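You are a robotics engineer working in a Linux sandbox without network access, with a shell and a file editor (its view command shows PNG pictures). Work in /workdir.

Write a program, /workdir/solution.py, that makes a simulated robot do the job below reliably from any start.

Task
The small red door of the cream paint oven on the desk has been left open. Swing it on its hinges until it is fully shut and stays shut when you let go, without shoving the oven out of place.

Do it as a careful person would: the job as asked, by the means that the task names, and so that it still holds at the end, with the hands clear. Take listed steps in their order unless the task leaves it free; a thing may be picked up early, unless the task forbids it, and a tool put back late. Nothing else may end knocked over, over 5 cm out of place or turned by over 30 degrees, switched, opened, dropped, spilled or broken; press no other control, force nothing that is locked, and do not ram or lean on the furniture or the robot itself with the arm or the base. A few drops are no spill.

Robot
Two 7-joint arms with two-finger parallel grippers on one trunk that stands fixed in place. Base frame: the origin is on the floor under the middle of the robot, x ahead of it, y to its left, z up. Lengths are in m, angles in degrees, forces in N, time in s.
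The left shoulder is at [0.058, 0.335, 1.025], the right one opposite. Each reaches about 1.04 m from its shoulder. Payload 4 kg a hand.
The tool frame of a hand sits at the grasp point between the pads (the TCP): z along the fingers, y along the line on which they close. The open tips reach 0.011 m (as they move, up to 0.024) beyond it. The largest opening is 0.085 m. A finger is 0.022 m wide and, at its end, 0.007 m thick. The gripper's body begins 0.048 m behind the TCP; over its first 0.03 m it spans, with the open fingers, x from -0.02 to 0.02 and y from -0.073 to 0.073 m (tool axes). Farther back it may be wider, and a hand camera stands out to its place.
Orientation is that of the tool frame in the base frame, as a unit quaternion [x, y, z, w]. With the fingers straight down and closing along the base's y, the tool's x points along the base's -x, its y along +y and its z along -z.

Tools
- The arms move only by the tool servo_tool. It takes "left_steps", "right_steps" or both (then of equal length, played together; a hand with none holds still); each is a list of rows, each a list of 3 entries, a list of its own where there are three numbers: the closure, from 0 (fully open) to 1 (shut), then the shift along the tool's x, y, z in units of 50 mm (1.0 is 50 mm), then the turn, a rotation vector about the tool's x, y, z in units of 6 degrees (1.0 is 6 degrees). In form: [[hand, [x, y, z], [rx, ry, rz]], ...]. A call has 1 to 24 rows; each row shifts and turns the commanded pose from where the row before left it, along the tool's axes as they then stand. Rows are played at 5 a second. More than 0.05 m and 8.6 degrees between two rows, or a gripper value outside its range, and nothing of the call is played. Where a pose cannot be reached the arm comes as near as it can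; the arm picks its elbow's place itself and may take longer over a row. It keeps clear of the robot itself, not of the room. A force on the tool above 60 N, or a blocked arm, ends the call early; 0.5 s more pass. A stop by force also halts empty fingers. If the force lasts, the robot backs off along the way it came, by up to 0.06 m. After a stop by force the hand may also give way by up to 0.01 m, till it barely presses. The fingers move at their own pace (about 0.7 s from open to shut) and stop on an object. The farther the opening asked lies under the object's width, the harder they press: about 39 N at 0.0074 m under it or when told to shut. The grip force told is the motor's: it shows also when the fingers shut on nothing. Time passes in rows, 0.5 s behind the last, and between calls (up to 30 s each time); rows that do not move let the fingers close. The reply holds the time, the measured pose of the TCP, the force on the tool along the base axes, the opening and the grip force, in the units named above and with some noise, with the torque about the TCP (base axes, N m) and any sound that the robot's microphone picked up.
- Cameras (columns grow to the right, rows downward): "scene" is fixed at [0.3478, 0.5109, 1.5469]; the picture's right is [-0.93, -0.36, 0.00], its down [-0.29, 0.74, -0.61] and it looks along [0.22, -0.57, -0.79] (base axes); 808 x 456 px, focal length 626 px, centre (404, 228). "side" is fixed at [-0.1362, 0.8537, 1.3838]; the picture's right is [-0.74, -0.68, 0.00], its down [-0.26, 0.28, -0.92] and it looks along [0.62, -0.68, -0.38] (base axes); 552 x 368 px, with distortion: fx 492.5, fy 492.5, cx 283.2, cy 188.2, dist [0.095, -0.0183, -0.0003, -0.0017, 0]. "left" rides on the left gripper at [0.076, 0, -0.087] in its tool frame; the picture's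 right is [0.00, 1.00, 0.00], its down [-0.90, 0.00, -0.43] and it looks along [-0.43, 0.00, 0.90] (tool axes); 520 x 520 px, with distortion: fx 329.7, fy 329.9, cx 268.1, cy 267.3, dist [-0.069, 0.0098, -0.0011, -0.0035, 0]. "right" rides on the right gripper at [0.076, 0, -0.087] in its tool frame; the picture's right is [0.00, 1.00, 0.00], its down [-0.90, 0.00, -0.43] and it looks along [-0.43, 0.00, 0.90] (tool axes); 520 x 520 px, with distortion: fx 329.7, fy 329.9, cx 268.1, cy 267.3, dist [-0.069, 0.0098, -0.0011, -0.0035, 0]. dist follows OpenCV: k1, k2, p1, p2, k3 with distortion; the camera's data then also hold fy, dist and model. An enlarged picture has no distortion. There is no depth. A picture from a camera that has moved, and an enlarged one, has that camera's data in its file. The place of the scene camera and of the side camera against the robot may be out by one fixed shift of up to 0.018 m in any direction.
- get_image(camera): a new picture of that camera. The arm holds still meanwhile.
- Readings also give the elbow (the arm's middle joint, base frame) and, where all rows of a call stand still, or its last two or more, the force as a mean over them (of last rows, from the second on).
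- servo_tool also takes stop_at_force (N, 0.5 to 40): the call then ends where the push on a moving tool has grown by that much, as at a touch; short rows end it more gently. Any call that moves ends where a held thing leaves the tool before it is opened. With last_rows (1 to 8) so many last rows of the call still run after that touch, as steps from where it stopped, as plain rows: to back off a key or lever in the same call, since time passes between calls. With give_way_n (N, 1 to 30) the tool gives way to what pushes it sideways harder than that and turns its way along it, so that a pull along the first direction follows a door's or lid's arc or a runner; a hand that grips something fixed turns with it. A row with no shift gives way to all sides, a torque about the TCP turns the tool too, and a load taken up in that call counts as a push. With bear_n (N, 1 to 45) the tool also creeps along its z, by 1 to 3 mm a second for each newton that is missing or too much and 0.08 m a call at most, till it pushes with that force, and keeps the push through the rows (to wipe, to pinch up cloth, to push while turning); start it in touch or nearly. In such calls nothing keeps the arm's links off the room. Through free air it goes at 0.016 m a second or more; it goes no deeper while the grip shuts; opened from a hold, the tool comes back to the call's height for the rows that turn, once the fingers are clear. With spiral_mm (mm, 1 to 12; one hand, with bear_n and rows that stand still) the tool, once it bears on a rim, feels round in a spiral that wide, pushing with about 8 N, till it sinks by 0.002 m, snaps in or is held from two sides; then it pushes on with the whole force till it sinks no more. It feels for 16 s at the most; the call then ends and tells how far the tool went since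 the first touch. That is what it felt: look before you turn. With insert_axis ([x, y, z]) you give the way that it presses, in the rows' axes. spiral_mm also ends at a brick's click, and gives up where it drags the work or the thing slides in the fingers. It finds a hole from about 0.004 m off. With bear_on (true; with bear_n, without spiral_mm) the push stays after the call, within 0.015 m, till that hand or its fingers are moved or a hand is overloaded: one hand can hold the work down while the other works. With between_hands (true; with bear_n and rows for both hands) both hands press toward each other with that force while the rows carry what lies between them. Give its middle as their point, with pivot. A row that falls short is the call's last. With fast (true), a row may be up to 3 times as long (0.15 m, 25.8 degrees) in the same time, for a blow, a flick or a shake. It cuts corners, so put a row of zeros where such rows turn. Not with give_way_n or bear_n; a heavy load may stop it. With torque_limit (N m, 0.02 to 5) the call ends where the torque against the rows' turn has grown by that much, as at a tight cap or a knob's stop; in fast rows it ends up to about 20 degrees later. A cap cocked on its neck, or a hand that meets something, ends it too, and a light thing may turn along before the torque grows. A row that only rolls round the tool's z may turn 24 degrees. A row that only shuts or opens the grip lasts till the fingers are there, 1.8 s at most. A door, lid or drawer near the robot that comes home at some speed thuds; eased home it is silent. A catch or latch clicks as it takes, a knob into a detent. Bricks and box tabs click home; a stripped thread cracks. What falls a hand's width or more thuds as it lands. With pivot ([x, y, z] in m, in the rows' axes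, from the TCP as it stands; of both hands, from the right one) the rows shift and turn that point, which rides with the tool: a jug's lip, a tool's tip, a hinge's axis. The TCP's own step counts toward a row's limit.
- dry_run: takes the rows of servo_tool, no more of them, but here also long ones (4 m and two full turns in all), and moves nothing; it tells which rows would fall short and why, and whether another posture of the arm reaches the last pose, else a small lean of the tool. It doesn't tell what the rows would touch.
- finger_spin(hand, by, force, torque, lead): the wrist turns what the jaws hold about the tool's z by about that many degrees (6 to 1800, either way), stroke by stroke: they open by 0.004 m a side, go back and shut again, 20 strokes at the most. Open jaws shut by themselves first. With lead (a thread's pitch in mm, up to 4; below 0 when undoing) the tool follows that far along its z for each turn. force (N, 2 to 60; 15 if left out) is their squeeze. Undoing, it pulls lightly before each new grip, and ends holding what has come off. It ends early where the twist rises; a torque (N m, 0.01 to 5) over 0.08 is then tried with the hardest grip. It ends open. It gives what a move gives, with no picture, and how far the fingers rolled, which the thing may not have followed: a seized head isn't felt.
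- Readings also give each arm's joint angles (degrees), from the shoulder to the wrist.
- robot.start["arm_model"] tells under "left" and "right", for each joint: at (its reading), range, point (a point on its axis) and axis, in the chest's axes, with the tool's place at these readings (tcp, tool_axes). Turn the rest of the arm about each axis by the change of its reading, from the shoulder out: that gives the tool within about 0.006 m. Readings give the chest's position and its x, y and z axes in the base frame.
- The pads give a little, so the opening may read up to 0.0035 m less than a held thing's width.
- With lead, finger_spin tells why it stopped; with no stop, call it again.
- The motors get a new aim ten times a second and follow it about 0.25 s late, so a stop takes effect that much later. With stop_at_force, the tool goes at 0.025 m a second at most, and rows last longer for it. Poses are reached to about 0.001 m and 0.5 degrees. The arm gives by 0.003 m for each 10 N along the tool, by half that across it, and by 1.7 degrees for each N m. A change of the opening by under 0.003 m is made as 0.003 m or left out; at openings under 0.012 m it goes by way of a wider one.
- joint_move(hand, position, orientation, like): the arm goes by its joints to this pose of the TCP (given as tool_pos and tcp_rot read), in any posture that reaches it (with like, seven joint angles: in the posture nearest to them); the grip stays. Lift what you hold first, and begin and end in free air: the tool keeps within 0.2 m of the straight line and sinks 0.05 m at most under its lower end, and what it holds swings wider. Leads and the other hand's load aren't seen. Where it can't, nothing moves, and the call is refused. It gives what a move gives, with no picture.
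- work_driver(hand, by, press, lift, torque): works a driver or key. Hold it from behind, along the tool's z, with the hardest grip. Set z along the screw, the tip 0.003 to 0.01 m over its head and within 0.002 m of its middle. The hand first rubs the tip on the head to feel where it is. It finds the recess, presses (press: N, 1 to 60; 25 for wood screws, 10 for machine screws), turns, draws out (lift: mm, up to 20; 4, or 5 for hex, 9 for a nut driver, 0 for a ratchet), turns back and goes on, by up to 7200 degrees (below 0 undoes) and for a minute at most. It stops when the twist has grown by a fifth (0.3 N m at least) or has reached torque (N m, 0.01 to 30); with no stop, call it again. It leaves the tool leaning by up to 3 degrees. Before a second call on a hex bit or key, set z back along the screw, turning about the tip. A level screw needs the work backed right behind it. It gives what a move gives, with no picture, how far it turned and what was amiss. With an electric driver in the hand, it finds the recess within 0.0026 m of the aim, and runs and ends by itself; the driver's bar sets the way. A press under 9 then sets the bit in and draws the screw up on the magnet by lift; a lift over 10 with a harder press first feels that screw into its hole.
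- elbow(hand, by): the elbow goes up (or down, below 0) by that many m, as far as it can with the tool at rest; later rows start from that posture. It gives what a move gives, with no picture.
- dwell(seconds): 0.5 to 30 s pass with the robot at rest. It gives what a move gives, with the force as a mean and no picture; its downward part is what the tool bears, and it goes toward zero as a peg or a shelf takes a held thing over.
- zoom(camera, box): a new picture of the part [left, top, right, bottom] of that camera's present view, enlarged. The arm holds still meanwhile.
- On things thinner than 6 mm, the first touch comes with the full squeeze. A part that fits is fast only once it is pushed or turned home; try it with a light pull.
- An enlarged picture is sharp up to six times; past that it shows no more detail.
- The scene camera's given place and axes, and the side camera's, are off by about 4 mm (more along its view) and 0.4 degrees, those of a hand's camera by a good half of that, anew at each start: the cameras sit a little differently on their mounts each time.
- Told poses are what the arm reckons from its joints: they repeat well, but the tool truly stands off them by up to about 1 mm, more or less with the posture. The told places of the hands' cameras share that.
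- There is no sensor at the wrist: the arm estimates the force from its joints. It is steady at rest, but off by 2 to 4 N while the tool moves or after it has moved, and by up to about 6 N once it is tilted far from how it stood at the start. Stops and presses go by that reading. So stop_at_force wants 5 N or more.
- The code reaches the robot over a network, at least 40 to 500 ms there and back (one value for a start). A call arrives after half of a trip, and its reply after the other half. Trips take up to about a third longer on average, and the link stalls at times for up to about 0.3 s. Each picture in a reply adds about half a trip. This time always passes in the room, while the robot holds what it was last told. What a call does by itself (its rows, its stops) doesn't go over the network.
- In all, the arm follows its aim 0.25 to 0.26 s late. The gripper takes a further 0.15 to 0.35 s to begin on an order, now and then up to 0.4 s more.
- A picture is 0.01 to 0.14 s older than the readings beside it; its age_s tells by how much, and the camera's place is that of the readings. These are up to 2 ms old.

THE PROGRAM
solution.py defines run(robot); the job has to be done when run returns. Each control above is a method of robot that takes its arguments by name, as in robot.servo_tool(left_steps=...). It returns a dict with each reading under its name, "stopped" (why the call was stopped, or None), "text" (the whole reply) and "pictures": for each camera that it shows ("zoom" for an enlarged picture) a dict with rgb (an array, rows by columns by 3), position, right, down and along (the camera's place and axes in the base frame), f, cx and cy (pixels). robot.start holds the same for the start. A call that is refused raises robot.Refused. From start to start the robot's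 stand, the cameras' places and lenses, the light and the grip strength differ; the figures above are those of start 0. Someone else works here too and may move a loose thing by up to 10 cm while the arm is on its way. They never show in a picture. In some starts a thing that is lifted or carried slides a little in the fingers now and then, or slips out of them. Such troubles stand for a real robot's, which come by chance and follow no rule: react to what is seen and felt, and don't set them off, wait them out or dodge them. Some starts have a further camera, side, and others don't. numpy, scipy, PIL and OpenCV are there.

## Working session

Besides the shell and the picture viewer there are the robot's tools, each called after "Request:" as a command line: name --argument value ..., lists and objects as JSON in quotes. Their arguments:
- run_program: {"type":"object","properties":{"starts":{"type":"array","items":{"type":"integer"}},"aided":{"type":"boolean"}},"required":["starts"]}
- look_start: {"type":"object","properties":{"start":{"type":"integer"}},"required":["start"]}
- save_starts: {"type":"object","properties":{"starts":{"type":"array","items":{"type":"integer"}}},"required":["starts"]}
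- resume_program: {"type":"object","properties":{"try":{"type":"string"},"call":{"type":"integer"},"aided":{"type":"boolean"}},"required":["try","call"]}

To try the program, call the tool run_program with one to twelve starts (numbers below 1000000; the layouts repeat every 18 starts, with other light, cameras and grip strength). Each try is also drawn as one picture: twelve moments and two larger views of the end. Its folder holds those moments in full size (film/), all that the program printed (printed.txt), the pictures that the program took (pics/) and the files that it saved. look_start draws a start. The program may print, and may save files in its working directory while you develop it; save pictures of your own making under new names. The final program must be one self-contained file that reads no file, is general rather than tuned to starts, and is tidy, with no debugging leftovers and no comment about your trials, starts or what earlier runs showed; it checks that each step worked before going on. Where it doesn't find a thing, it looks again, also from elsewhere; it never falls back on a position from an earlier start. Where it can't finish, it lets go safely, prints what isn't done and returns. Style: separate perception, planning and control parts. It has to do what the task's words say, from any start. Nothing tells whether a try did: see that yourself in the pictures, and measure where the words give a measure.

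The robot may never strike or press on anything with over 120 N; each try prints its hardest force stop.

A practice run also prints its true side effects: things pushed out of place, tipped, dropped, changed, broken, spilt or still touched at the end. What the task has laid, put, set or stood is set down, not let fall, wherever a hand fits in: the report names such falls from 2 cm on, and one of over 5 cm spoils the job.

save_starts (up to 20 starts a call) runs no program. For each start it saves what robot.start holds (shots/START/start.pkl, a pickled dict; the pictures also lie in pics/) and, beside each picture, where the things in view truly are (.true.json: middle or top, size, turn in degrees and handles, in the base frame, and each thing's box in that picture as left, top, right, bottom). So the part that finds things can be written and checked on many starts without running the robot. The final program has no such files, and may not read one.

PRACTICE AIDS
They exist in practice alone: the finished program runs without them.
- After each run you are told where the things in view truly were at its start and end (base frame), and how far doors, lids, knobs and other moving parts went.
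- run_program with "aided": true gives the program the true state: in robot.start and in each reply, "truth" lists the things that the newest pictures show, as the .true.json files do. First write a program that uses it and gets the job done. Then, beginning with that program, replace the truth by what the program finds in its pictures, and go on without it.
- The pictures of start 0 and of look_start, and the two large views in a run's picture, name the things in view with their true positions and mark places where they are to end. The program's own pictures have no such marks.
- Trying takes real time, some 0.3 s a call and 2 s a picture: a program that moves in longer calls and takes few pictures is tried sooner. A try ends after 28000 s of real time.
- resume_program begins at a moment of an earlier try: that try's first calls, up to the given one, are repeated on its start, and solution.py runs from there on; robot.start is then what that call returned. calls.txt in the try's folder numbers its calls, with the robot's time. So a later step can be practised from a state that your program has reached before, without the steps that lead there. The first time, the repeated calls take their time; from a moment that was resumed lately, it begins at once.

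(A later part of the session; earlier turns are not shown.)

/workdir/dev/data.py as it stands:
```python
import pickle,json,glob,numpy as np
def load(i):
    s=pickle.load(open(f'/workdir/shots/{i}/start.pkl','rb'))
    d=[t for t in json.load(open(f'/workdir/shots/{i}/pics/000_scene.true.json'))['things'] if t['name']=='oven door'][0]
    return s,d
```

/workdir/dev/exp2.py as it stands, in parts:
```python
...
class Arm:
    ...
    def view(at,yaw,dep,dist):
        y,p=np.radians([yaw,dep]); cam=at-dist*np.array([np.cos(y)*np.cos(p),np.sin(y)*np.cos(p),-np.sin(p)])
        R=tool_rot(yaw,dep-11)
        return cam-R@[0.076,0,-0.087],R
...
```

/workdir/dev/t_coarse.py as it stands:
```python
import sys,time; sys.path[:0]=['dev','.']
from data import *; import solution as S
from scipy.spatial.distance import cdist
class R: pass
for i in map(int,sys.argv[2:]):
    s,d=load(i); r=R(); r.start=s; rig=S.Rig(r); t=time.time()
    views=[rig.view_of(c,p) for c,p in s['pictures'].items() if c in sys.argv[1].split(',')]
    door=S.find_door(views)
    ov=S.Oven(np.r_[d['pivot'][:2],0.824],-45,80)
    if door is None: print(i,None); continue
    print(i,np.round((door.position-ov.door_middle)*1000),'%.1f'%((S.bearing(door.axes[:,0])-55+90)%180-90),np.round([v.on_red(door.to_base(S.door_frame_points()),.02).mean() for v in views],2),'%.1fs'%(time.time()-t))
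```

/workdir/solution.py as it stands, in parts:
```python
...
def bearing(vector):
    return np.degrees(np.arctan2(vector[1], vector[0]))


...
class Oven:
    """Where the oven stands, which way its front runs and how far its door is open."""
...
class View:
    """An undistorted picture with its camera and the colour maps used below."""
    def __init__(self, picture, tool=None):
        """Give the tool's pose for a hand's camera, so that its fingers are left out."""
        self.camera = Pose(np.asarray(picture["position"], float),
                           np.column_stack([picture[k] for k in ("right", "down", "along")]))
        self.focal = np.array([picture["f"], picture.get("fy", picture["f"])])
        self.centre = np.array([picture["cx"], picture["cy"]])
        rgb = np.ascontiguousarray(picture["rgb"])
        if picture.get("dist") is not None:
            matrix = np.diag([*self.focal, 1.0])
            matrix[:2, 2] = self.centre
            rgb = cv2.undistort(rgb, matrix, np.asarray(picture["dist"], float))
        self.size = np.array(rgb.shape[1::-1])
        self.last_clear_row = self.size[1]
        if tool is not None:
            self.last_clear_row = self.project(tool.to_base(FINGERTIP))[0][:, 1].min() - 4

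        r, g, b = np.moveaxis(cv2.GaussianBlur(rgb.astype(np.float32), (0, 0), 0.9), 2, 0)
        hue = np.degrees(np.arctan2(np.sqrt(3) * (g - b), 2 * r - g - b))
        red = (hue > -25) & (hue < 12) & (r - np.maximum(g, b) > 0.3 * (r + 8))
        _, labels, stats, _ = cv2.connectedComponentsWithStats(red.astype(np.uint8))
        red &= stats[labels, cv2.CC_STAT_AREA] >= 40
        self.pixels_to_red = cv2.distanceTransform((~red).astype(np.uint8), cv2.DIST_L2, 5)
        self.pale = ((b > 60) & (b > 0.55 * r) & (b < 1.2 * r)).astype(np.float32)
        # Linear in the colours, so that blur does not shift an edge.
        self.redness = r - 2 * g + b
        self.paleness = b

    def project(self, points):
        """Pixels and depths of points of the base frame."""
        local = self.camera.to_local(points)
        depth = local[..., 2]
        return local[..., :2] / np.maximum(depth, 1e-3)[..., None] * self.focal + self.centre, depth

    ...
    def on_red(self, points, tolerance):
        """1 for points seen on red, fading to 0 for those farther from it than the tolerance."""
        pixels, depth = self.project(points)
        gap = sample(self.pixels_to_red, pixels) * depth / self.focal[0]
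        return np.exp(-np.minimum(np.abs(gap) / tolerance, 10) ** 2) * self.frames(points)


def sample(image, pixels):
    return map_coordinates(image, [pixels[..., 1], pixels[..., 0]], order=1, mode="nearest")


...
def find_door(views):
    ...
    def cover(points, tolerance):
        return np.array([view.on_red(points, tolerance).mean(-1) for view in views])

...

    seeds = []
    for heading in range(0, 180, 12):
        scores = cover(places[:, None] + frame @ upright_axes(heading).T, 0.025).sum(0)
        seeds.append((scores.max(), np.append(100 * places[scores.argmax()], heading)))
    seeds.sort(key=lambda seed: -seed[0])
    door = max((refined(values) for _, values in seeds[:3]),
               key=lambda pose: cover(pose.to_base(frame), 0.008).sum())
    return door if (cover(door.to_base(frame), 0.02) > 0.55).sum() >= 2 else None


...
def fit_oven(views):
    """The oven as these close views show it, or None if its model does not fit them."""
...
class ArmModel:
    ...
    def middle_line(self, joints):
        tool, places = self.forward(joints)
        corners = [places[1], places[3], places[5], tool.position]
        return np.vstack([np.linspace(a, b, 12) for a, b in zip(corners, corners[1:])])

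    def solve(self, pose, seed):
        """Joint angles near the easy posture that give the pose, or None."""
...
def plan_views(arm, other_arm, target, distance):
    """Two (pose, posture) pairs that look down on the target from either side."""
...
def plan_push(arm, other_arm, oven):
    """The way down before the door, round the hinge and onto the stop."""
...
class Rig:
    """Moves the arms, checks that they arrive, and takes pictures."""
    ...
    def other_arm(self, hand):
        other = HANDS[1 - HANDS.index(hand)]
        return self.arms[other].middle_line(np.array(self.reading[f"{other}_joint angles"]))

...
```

```bash
cd /workdir; python3 - <<'E'
s=open('solution.py').read()
s=s.replace('''        self.pale = (''','''        red_pixels = np.argwhere(red)[:, ::-1]
        self.red_pixels = red_pixels[::len(red_pixels) // 50 + 1]
        self.pale = (''')
s=s.replace('''

def sample(image''','''
    def red_within(self, points, tolerance):
        """The share of the picture's red that lies within the outline of a set of points."""
        if len(self.red_pixels) == 0:
            return np.zeros(points.shape[:-2])
        directions = np.array([[1.0, 0.707, 0.0, -0.707], [0.0, 0.707, 1.0, 0.707]])
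        pixels, depth = self.project(points)
        spans, red = pixels @ directions, self.red_pixels @ directions
        outside = np.maximum(spans.min(-2, keepdims=True) - red, red - spans.max(-2, keepdims=True)).max(-1)
        gap = outside.clip(0) * np.abs(depth).mean(-1, keepdims=True) / self.focal[0]
        return np.exp(-np.minimum(gap / (tolerance + 0.008), 10) ** 2).mean(-1)


def sample(image''')
s=s.replace("return np.array([view.on_red(points, tolerance).mean(-1) for view in views])",
"return np.array([view.on_red(points, tolerance).mean(-1) * view.red_within(points, tolerance)\n                         for view in views])")
s=s.replace("0.02) > 0.55).sum() >= 2","0.02) > 0.4).sum() >= 2")
open('solution.py','w').write(s)
E
python3 dev/t_coarse.py scene,left,right $(seq 0 57) | awk '{printf "%s   |   ", $0; if(NR%2==0) print ""}'; echo;  python3 dev/t_coarse.py scene,left,right,side $(seq 0 57) | awk '{printf "%s   |   ", $0; if(NR%2==0) print ""}'
```

```text
0 [-5. -3.  1.] -0.6 [0.97 0.13 1.  ] 1.3s   |   1 [-3.  2. 17.] -0.5 [1.   0.   0.98] 0.9s   |   
2 [-4. -8. -3.] 4.8 [0.95 0.13 0.96] 1.1s   |   3 [  1. -11. -16.] -0.9 [0.99 0.42 0.91] 1.2s   |   
4 [-5. -4. 10.] -2.7 [1. 0. 1.] 1.0s   |   5 [  5.  -6. -11.] -1.1 [0.87 0.45 0.94] 1.1s   |   
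6 [-8.  3. 17.] -0.9 [1.   0.   0.97] 0.9s   |   7 [-11. -10.   1.] 1.6 [0.95 0.05 1.  ] 1.1s   |   
8 [ -7. -10.   6.] 0.0 [0.86 0.36 1.  ] 1.1s   |   9 [0. 1. 8.] -4.0 [0.97 0.32 0.96] 1.1s   |   
10 [-7.  2. 22.] 0.3 [1.   0.   0.98] 0.9s   |   11 [-5. -6.  3.] -0.3 [1.   0.17 0.96] 1.1s   |   
12 [ 8.  4. -4.] -1.9 [0.94 0.27 0.99] 1.1s   |   13 [-5. -6. -7.] -0.6 [1.   0.18 1.  ] 1.1s   |   
14 [-4. -5.  5.] 0.8 [1.   0.14 1.  ] 1.1s   |   15 [  1. -15.  -2.] -2.9 [1.   0.81 0.96] 1.1s   |   
16 [ -1. -14.  -6.] -0.2 [1.   0.72 0.98] 1.1s   |   17 [  1. -20. -15.] -2.9 [0.91 0.67 0.99] 1.1s   |   
18 [ -4. -14.   3.] -1.8 [0.91 0.54 1.  ] 1.1s   |   19 [ -2. -12.   3.] -2.2 [1.   0.18 0.94] 1.1s   |   
20 [ -0.  -3. -15.] -0.4 [1.   0.18 0.78] 1.1s   |   21 [ -1. -12. -10.] -0.7 [1.   0.63 1.  ] 1.1s   |   
22 [ 4. -2. -3.] -4.9 [1.   0.18 0.86] 1.1s   |   23 [-3. -0.  1.] -0.0 [1.   0.   0.99] 1.0s   |   
24 [ 11. -11. -17.] -2.8 [1.   0.63 0.99] 1.1s   |   25 [-11. -10.  -0.] 1.6 [0.98 0.23 0.57] 1.1s   |   
26 [-5. -8. -6.] -0.5 [1.   0.35 1.  ] 1.1s   |   27 [ 6.  3. 12.] -1.9 [1.   0.31 0.9 ] 1.1s   |   
28 [-0. -8. -2.] 0.0 [0.99 0.36 0.65] 1.1s   |   29 [ -6. -13.   5.] 0.8 [1.   0.14 1.  ] 1.1s   |   
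30 [-0. -5. -4.] -0.3 [1.   0.36 0.95] 1.1s   |   31 [ -6. -19.   3.] -0.4 [0.91 0.72 1.  ] 1.1s   |   
32 [-1.  0. 13.] -1.3 [1.   0.   0.99] 0.9s   |   33 [ -6. -10.   0.] -0.3 [1.   0.14 0.99] 1.1s   |   
34 [  1. -12.  -0.] -2.5 [0.86 0.45 0.97] 1.1s   |   35 [-5. -8.  6.] 1.2 [1.   0.05 0.96] 1.1s   |   
36 [-6. -8. 16.] -1.1 [1.   0.27 1.  ] 1.0s   |   37 [  7. -15. -20.] 0.1 [0.82 0.18 0.83] 1.1s   |   
38 [  2. -14. -16.] -1.7 [0.86 0.45 0.98] 1.1s   |   39 [ -5. -13.  -5.] -0.9 [1.   0.64 1.  ] 1.1s   |   
40 [-5. -6.  2.] 0.6 [1.   0.13 1.  ] 1.1s   |   41 [ -2. -12.  -2.] -1.0 [0.95 0.27 1.  ] 1.1s   |   
42 [ 3. -6. -8.] -0.7 [1.   0.73 0.97] 1.1s   |   43 [ -6. -14.  -9.] -0.6 [0.95 0.35 0.98] 1.0s   |   
44 [ 18.  -3. -20.] -4.0 [1.   0.   0.95] 0.8s   |   45 [-7. -5. 13.] -1.3 [1.   0.32 0.96] 1.1s   |   
46 [ 3. -6. -8.] -1.2 [0.99 0.36 0.97] 1.1s   |   47 [-12. -14.   3.] 0.9 [1.   0.14 0.96] 1.0s   |   
48 [  0. -14. -28.] -1.6 [0.81 0.42 0.64] 1.1s   |   49 [ 1. -7.  8.] -1.3 [0.94 0.54 1.  ] 1.1s   |   
50 [ 7. -7.  5.] -2.2 [0.99 0.21 0.61] 1.1s   |   51 [  2. -15. -14.] -2.3 [1.   0.59 1.  ] 1.1s   |   
52 [ 13.  -5. -13.] -2.2 [1.   0.   0.91] 1.0s   |   53 [-3. -9. -3.] -0.3 [1.   0.63 1.  ] 1.1s   |   
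54 [-1. -5. 16.] -0.5 [1. 0. 1.] 0.9s   |   55 [-1. -9. -8.] -0.5 [1.   0.36 1.  ] 1.1s   |   
56 [ 4. -6. -5.] -1.6 [1.   0.05 0.92] 1.1s   |   57 [-2. -6.  4.] 1.2 [1.   0.23 0.98] 1.1s   |   

0 [-5. -3.  2.] 0.1 [0.97 0.13 1.   1.  ] 1.6s   |   1 [-3.  1. 16.] -0.4 [1.   0.   0.98 1.  ] 1.3s   |   
2 [ -3.  -9. -12.] 0.3 [0.97 0.14 0.97 0.99] 1.5s   |   3 [ 4. -2. -2.] -1.5 [1.   0.35 0.91 1.  ] 1.5s   |   
4 [-4. -8.  6.] -2.9 [1.   0.   1.   0.59] 1.2s   |   5 [  0. -11.  -5.] -0.6 [0.86 0.45 0.9  1.  ] 1.5s   |   
6 [-8.  4. 18.] -0.7 [1.   0.   0.97 1.  ] 1.2s   |   7 [-10.   3.  24.] 0.4 [0.95 0.   0.97 1.  ] 1.5s   |   
8 [ -6. -11.   7.] -0.5 [0.86 0.36 1.   0.97] 1.5s   |   9 [-2. -5. 11.] -2.1 [0.97 0.28 0.95 1.  ] 1.5s   |   
10 [-0. -3. 15.] -1.2 [1.   0.   0.98 0.91] 1.3s   |   11 [-3. -3. 11.] -0.5 [1.   0.14 0.96 1.  ] 1.5s   |   
12 [ 5.  0. -5.] -1.4 [0.94 0.27 0.99 1.  ] 1.5s   |   13 [-1. -3.  4.] -1.1 [1.   0.14 0.99 1.  ] 1.5s   |   
14 [ 0. -3.  2.] 0.0 [1.   0.14 1.   1.  ] 1.5s   |   15 [  7. -10.  -9.] -2.2 [1.   0.81 0.97 0.7 ] 1.5s   |   
16 [ -1. -14.   2.] -0.1 [1.   0.72 0.97 1.  ] 1.5s   |   17 [  7.  -8. -11.] -1.6 [0.86 0.63 0.99 0.94] 1.6s   |   
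18 [ -5. -16.   6.] -1.6 [0.95 0.54 1.   1.  ] 1.6s   |   19 [-3. -3.  8.] -1.0 [1.   0.14 0.94 1.  ] 1.5s   |   
20 [ -0.  -4. -15.] -0.7 [1.   0.18 0.78 0.98] 1.5s   |   21 [-1. -7.  8.] 0.5 [1.   0.54 1.   1.  ] 1.5s   |   
22 [ 2.  0. -4.] -1.3 [1.   0.18 0.86 0.99] 1.5s   |   23 [-3.  1.  3.] -0.2 [1.   0.   0.99 1.  ] 1.2s   |   
24 [ 4. -7.  1.] 0.1 [1.   0.54 0.98 1.  ] 1.5s   |   25 [-5. -1.  5.] 1.7 [0.97 0.18 0.55 1.  ] 1.6s   |   
26 [-1.  1. 10.] -1.1 [1.   0.27 1.   1.  ] 1.5s   |   27 [ 6.  2. 10.] -1.6 [1.  0.3 0.9 1. ] 1.5s   |   
28 [-5. -8.  1.] 1.1 [1.   0.35 0.65 0.98] 1.5s   |   29 [ -2. -10.   3.] 0.9 [1.   0.13 1.   1.  ] 1.5s   |   
30 [-0. -0. 10.] -0.0 [1.   0.27 0.95 1.  ] 1.5s   |   31 [ -8. -11.  18.] -0.8 [0.91 0.62 0.99 0.93] 1.5s   |   
32 [-1. -0. 12.] -1.2 [1.   0.   0.99 1.  ] 1.2s   |   33 [ -3. -10.   2.] 0.1 [1.   0.13 0.98 1.  ] 1.5s   |   
34 [  2. -12.  -1.] -2.6 [0.86 0.45 0.97 1.  ] 1.5s   |   35 [-4. -9.  5.] -0.1 [1.   0.05 0.96 0.99] 1.5s   |   
36 [-6. -7. 15.] -1.1 [1.   0.27 1.   1.  ] 1.5s   |   37 [ 19.   2. -20.] -0.0 [0.73 0.18 0.93 1.  ] 1.5s   |   
38 [-2. -6. -2.] 0.3 [0.86 0.35 0.98 1.  ] 1.5s   |   39 [ -2. -12.  -5.] -1.1 [1.   0.64 1.   0.99] 1.5s   |   
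40 [-3. -5. -1.] -0.1 [1.   0.13 1.   1.  ] 1.5s   |   41 [ -0. -12.  -1.] -1.1 [0.95 0.27 1.   1.  ] 1.5s   |   
42 [ 3. -6. -8.] -0.8 [1.   0.73 0.97 0.99] 1.5s   |   43 [-2. -5.  6.] -1.4 [0.95 0.27 0.98 1.  ] 1.5s   |   
44 [-8. 11. 21.] 0.2 [1.   0.   0.86 1.  ] 1.4s   |   45 [-4. -2. 12.] -0.8 [1.   0.32 0.96 1.  ] 1.5s   |   
46 [ 2. -8. -3.] -0.7 [0.98 0.36 0.92 1.  ] 1.5s   |   47 [-6. -7. -5.] 0.4 [0.95 0.13 0.97 1.  ] 1.5s   |   
48 [  5. -16. -35.] -2.5 [0.75 0.51 0.64 0.93] 1.5s   |   49 [ 1. -7.  7.] -1.6 [0.93 0.54 1.   1.  ] 1.5s   |   
50 [  4. -12.   6.] -1.9 [0.99 0.24 0.6  1.  ] 1.4s   |   51 [ 5. -5. -5.] -1.1 [1.   0.54 1.   1.  ] 1.4s   |   
52 [10. -2. -9.] -2.1 [1.   0.   0.91 0.99] 1.2s   |   53 [-2. -9. -2.] -0.3 [1.   0.63 1.   1.  ] 1.4s   |   
54 [-3. -2. 20.] -0.8 [1.   0.   1.   0.99] 1.2s   |   55 [-3. -6.  9.] -0.9 [1.   0.27 1.   1.  ] 1.4s   |   
56 [3. 3. 7.] -2.0 [1.   0.   0.92 1.  ] 1.4s   |   57 [-3. -8.  6.] 1.5 [1.   0.23 0.98 1.  ] 1.4s   |   
```

```bash
cd /workdir; cat > dev/t_fine0.py <<'E'
import sys,time; sys.path[:0]=['dev','.']
from data import *; import solution as S
log=pickle.load(open('runs/004_start11/log.pkl','rb'))
L=[s['pictures']['left'] for s in log if 'left' in s['pictures']]
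def V(p):
    v=S.View(p); v.last_clear_row=291; return v
for pair in (L[:2],L[-2:]):
    t=time.time(); print(S.fit_oven([V(p) for p in pair]),time.time()-t)
class R: pass
np.set_printoptions(precision=0,suppress=True,linewidth=150)
from scipy.spatial.distance import cdist
for i in range(58):
    s,d=load(i); r=R(); r.start=s; rig=S.Rig(r); t=time.time()
    ov=S.Oven(np.r_[d['pivot'][:2],0.824],-45,80); A=rig.arms['left']; O=rig.other_arm('left')
    a=S.plan_views(A,O,ov.door_middle,0.42); b=S.plan_views(A,O,S.Oven(ov.hinge,-45,0).door_middle,0.42)
    p=S.plan_push(A,O,ov); t=time.time()-t
    cl=[cdist(A.middle_line(q),O).min() for _,q in a+b]+[min(cdist(A.middle_line(A.solve(x,p.posture)),O).min() for x in p.swing[::6])]
    print(i,'%.1fs'%t,np.array(cl)*1000,round(S.bearing(p.ease[0].axes[:,2])),*(([q for _,q in a+b]+[p.posture]) if i<4 else []))
E
python3 dev/t_fine0.py
```

```text
Oven(hinge=array([0.68918272, 0.27764459, 0.82249536]), heading=np.float64(-45.07266739433651), opening=np.float64(80.04489793413097)) 1.2599194049835205
Oven(hinge=array([0.69077601, 0.27681367, 0.82154374]), heading=np.float64(-45.03485425077107), opening=np.float64(-0.14259107911610633)) 1.2221119403839111
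0 0.1s [436. 309. 437. 264. 239.] 13 [ -4.  -5.  17. 114. -36.  57.  76.] [ 12.  -6. -32. 113.  33.  54. -71.] [-22.  14. -11.  93. -30.  51.  61.] [ 31.  13.   1.  94.  33.  51. -62.] [  8.  13. -10. 101.   0.  53.   9.]
1 0.1s [460. 310. 483. 259. 288.] 17 [-16.   2.  10. 107. -37.  55.  73.] [ 19.   2. -15. 107.  37.  54. -71.] [-28.  22. -16.  82. -23.  51.  53.] [ 30.  21.  12.  83.  25.  51. -53.] [ 0. 19. -7. 92. -2. 55. 16.]
2 0.2s [457. 315. 485. 272. 282.] 14 [-13.   3.   4. 106. -37.  54.  72.] [ 24.   3. -16. 106.  37.  54. -71.] [-23.  23. -18.  80. -21.  51.  51.] [ 34.  22.  10.  82.  25.  51. -53.] [ 7. 20. -9. 91.  0. 53. 10.]
3 0.1s [402. 272. 417. 234. 212.] 12 [ -8.  -0.   7. 109. -37.  55.  74.] [ 23.   0. -23. 108.  37.  54. -72.] [-22.  20. -18.  86. -24.  50.  54.] [ 35.  18.   6.  87.  29.  51. -58.] [ 12.  18. -11.  94.   2.  54.   6.]
4 0.1s [489. 357. 494. 314. 296.] 13
5 0.1s [447. 269. 497. 239. 285.] 17
6 0.2s [469. 326. 497. 285. 295.] 14
7 0.1s [460. 326. 479. 289. 275.] 12
8 0.1s [429. 288. 460. 243. 264.] 13
9 0.1s [412. 193. 461. 211. 244.] 17
10 0.2s [484. 339. 512. 298. 310.] 14
11 0.1s [455. 320. 473. 282. 270.] 12
12 0.2s [399. 261. 425. 217. 222.] 14
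13 0.1s [457. 323. 476. 286. 271.] 12
14 0.1s [439. 298. 465. 255. 263.] 14
15 0.1s [386. 240. 432. 202. 225.] 12
16 0.1s [403. 241. 458. 207. 244.] 14
17 0.1s [420. 273. 466. 235. 260.] 12
18 0.1s [397. 257. 427. 213. 231.] 13
19 0.1s [483. 300. 534. 276. 322.] 17
20 0.1s [430. 290. 456. 247. 254.] 14
21 0.1s [403. 257. 448. 219. 242.] 12
22 0.1s [410. 286. 408. 238. 211.] 13
23 0.1s [479. 327. 504. 276. 308.] 17
24 0.1s [429. 265. 484. 233. 271.] 14
25 0.1s [442. 310. 460. 273. 255.] 12
26 0.1s [432. 291. 463. 246. 268.] 13
27 0.1s [416. 198. 467. 216. 248.] 17
28 0.1s [450. 283. 504. 253. 292.] 14
29 0.1s [436. 303. 453. 266. 248.] 12
30 0.1s [473. 304. 527. 277. 315.] 14
31 0.1s [382. 237. 428. 199. 222.] 12
32 0.2s [478. 334. 506. 292. 303.] 14
33 0.1s [458. 323. 476. 284. 273.] 12
34 0.1s [438. 272. 492. 241. 279.] 14
35 0.1s [454. 320. 473. 282. 270.] 12
36 0.2s [459. 315. 491. 270. 295.] 13
37 0.2s [425. 207. 475. 225. 258.] 17
38 0.2s [464. 295. 518. 267. 306.] 14
39 0.1s [418. 271. 464. 233. 258.] 12
40 0.2s [416. 291. 415. 245. 218.] 13
41 0.2s [423. 247. 475. 218. 260.] 17
42 0.2s [389. 228. 445. 193. 231.] 14
43 0.1s [401. 271. 416. 232. 213.] 12
44 0.1s [460. 330. 463. 286. 265.] 13
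45 0.1s [413. 194. 459. 212. 245.] 17
46 0.2s [472. 302. 526. 275. 313.] 14
47 0.1s [429. 296. 446. 258. 243.] 12
48 0.2s [448. 282. 502. 252. 290.] 14
49 0.1s [401. 255. 447. 217. 241.] 12
50 0.1s [413. 273. 439. 230. 236.] 14
51 0.1s [414. 267. 459. 229. 253.] 12
52 0.1s [395. 195. 467. 203. 235.] 14
53 0.1s [400. 254. 446. 216. 239.] 12
54 0.1s [493. 361. 500. 318. 302.] 13
55 0.1s [458. 279. 509. 251. 296.] 17
56 0.1s [482. 337. 510. 294. 308.] 14
57 0.1s [424. 293. 441. 255. 236.] 12
```

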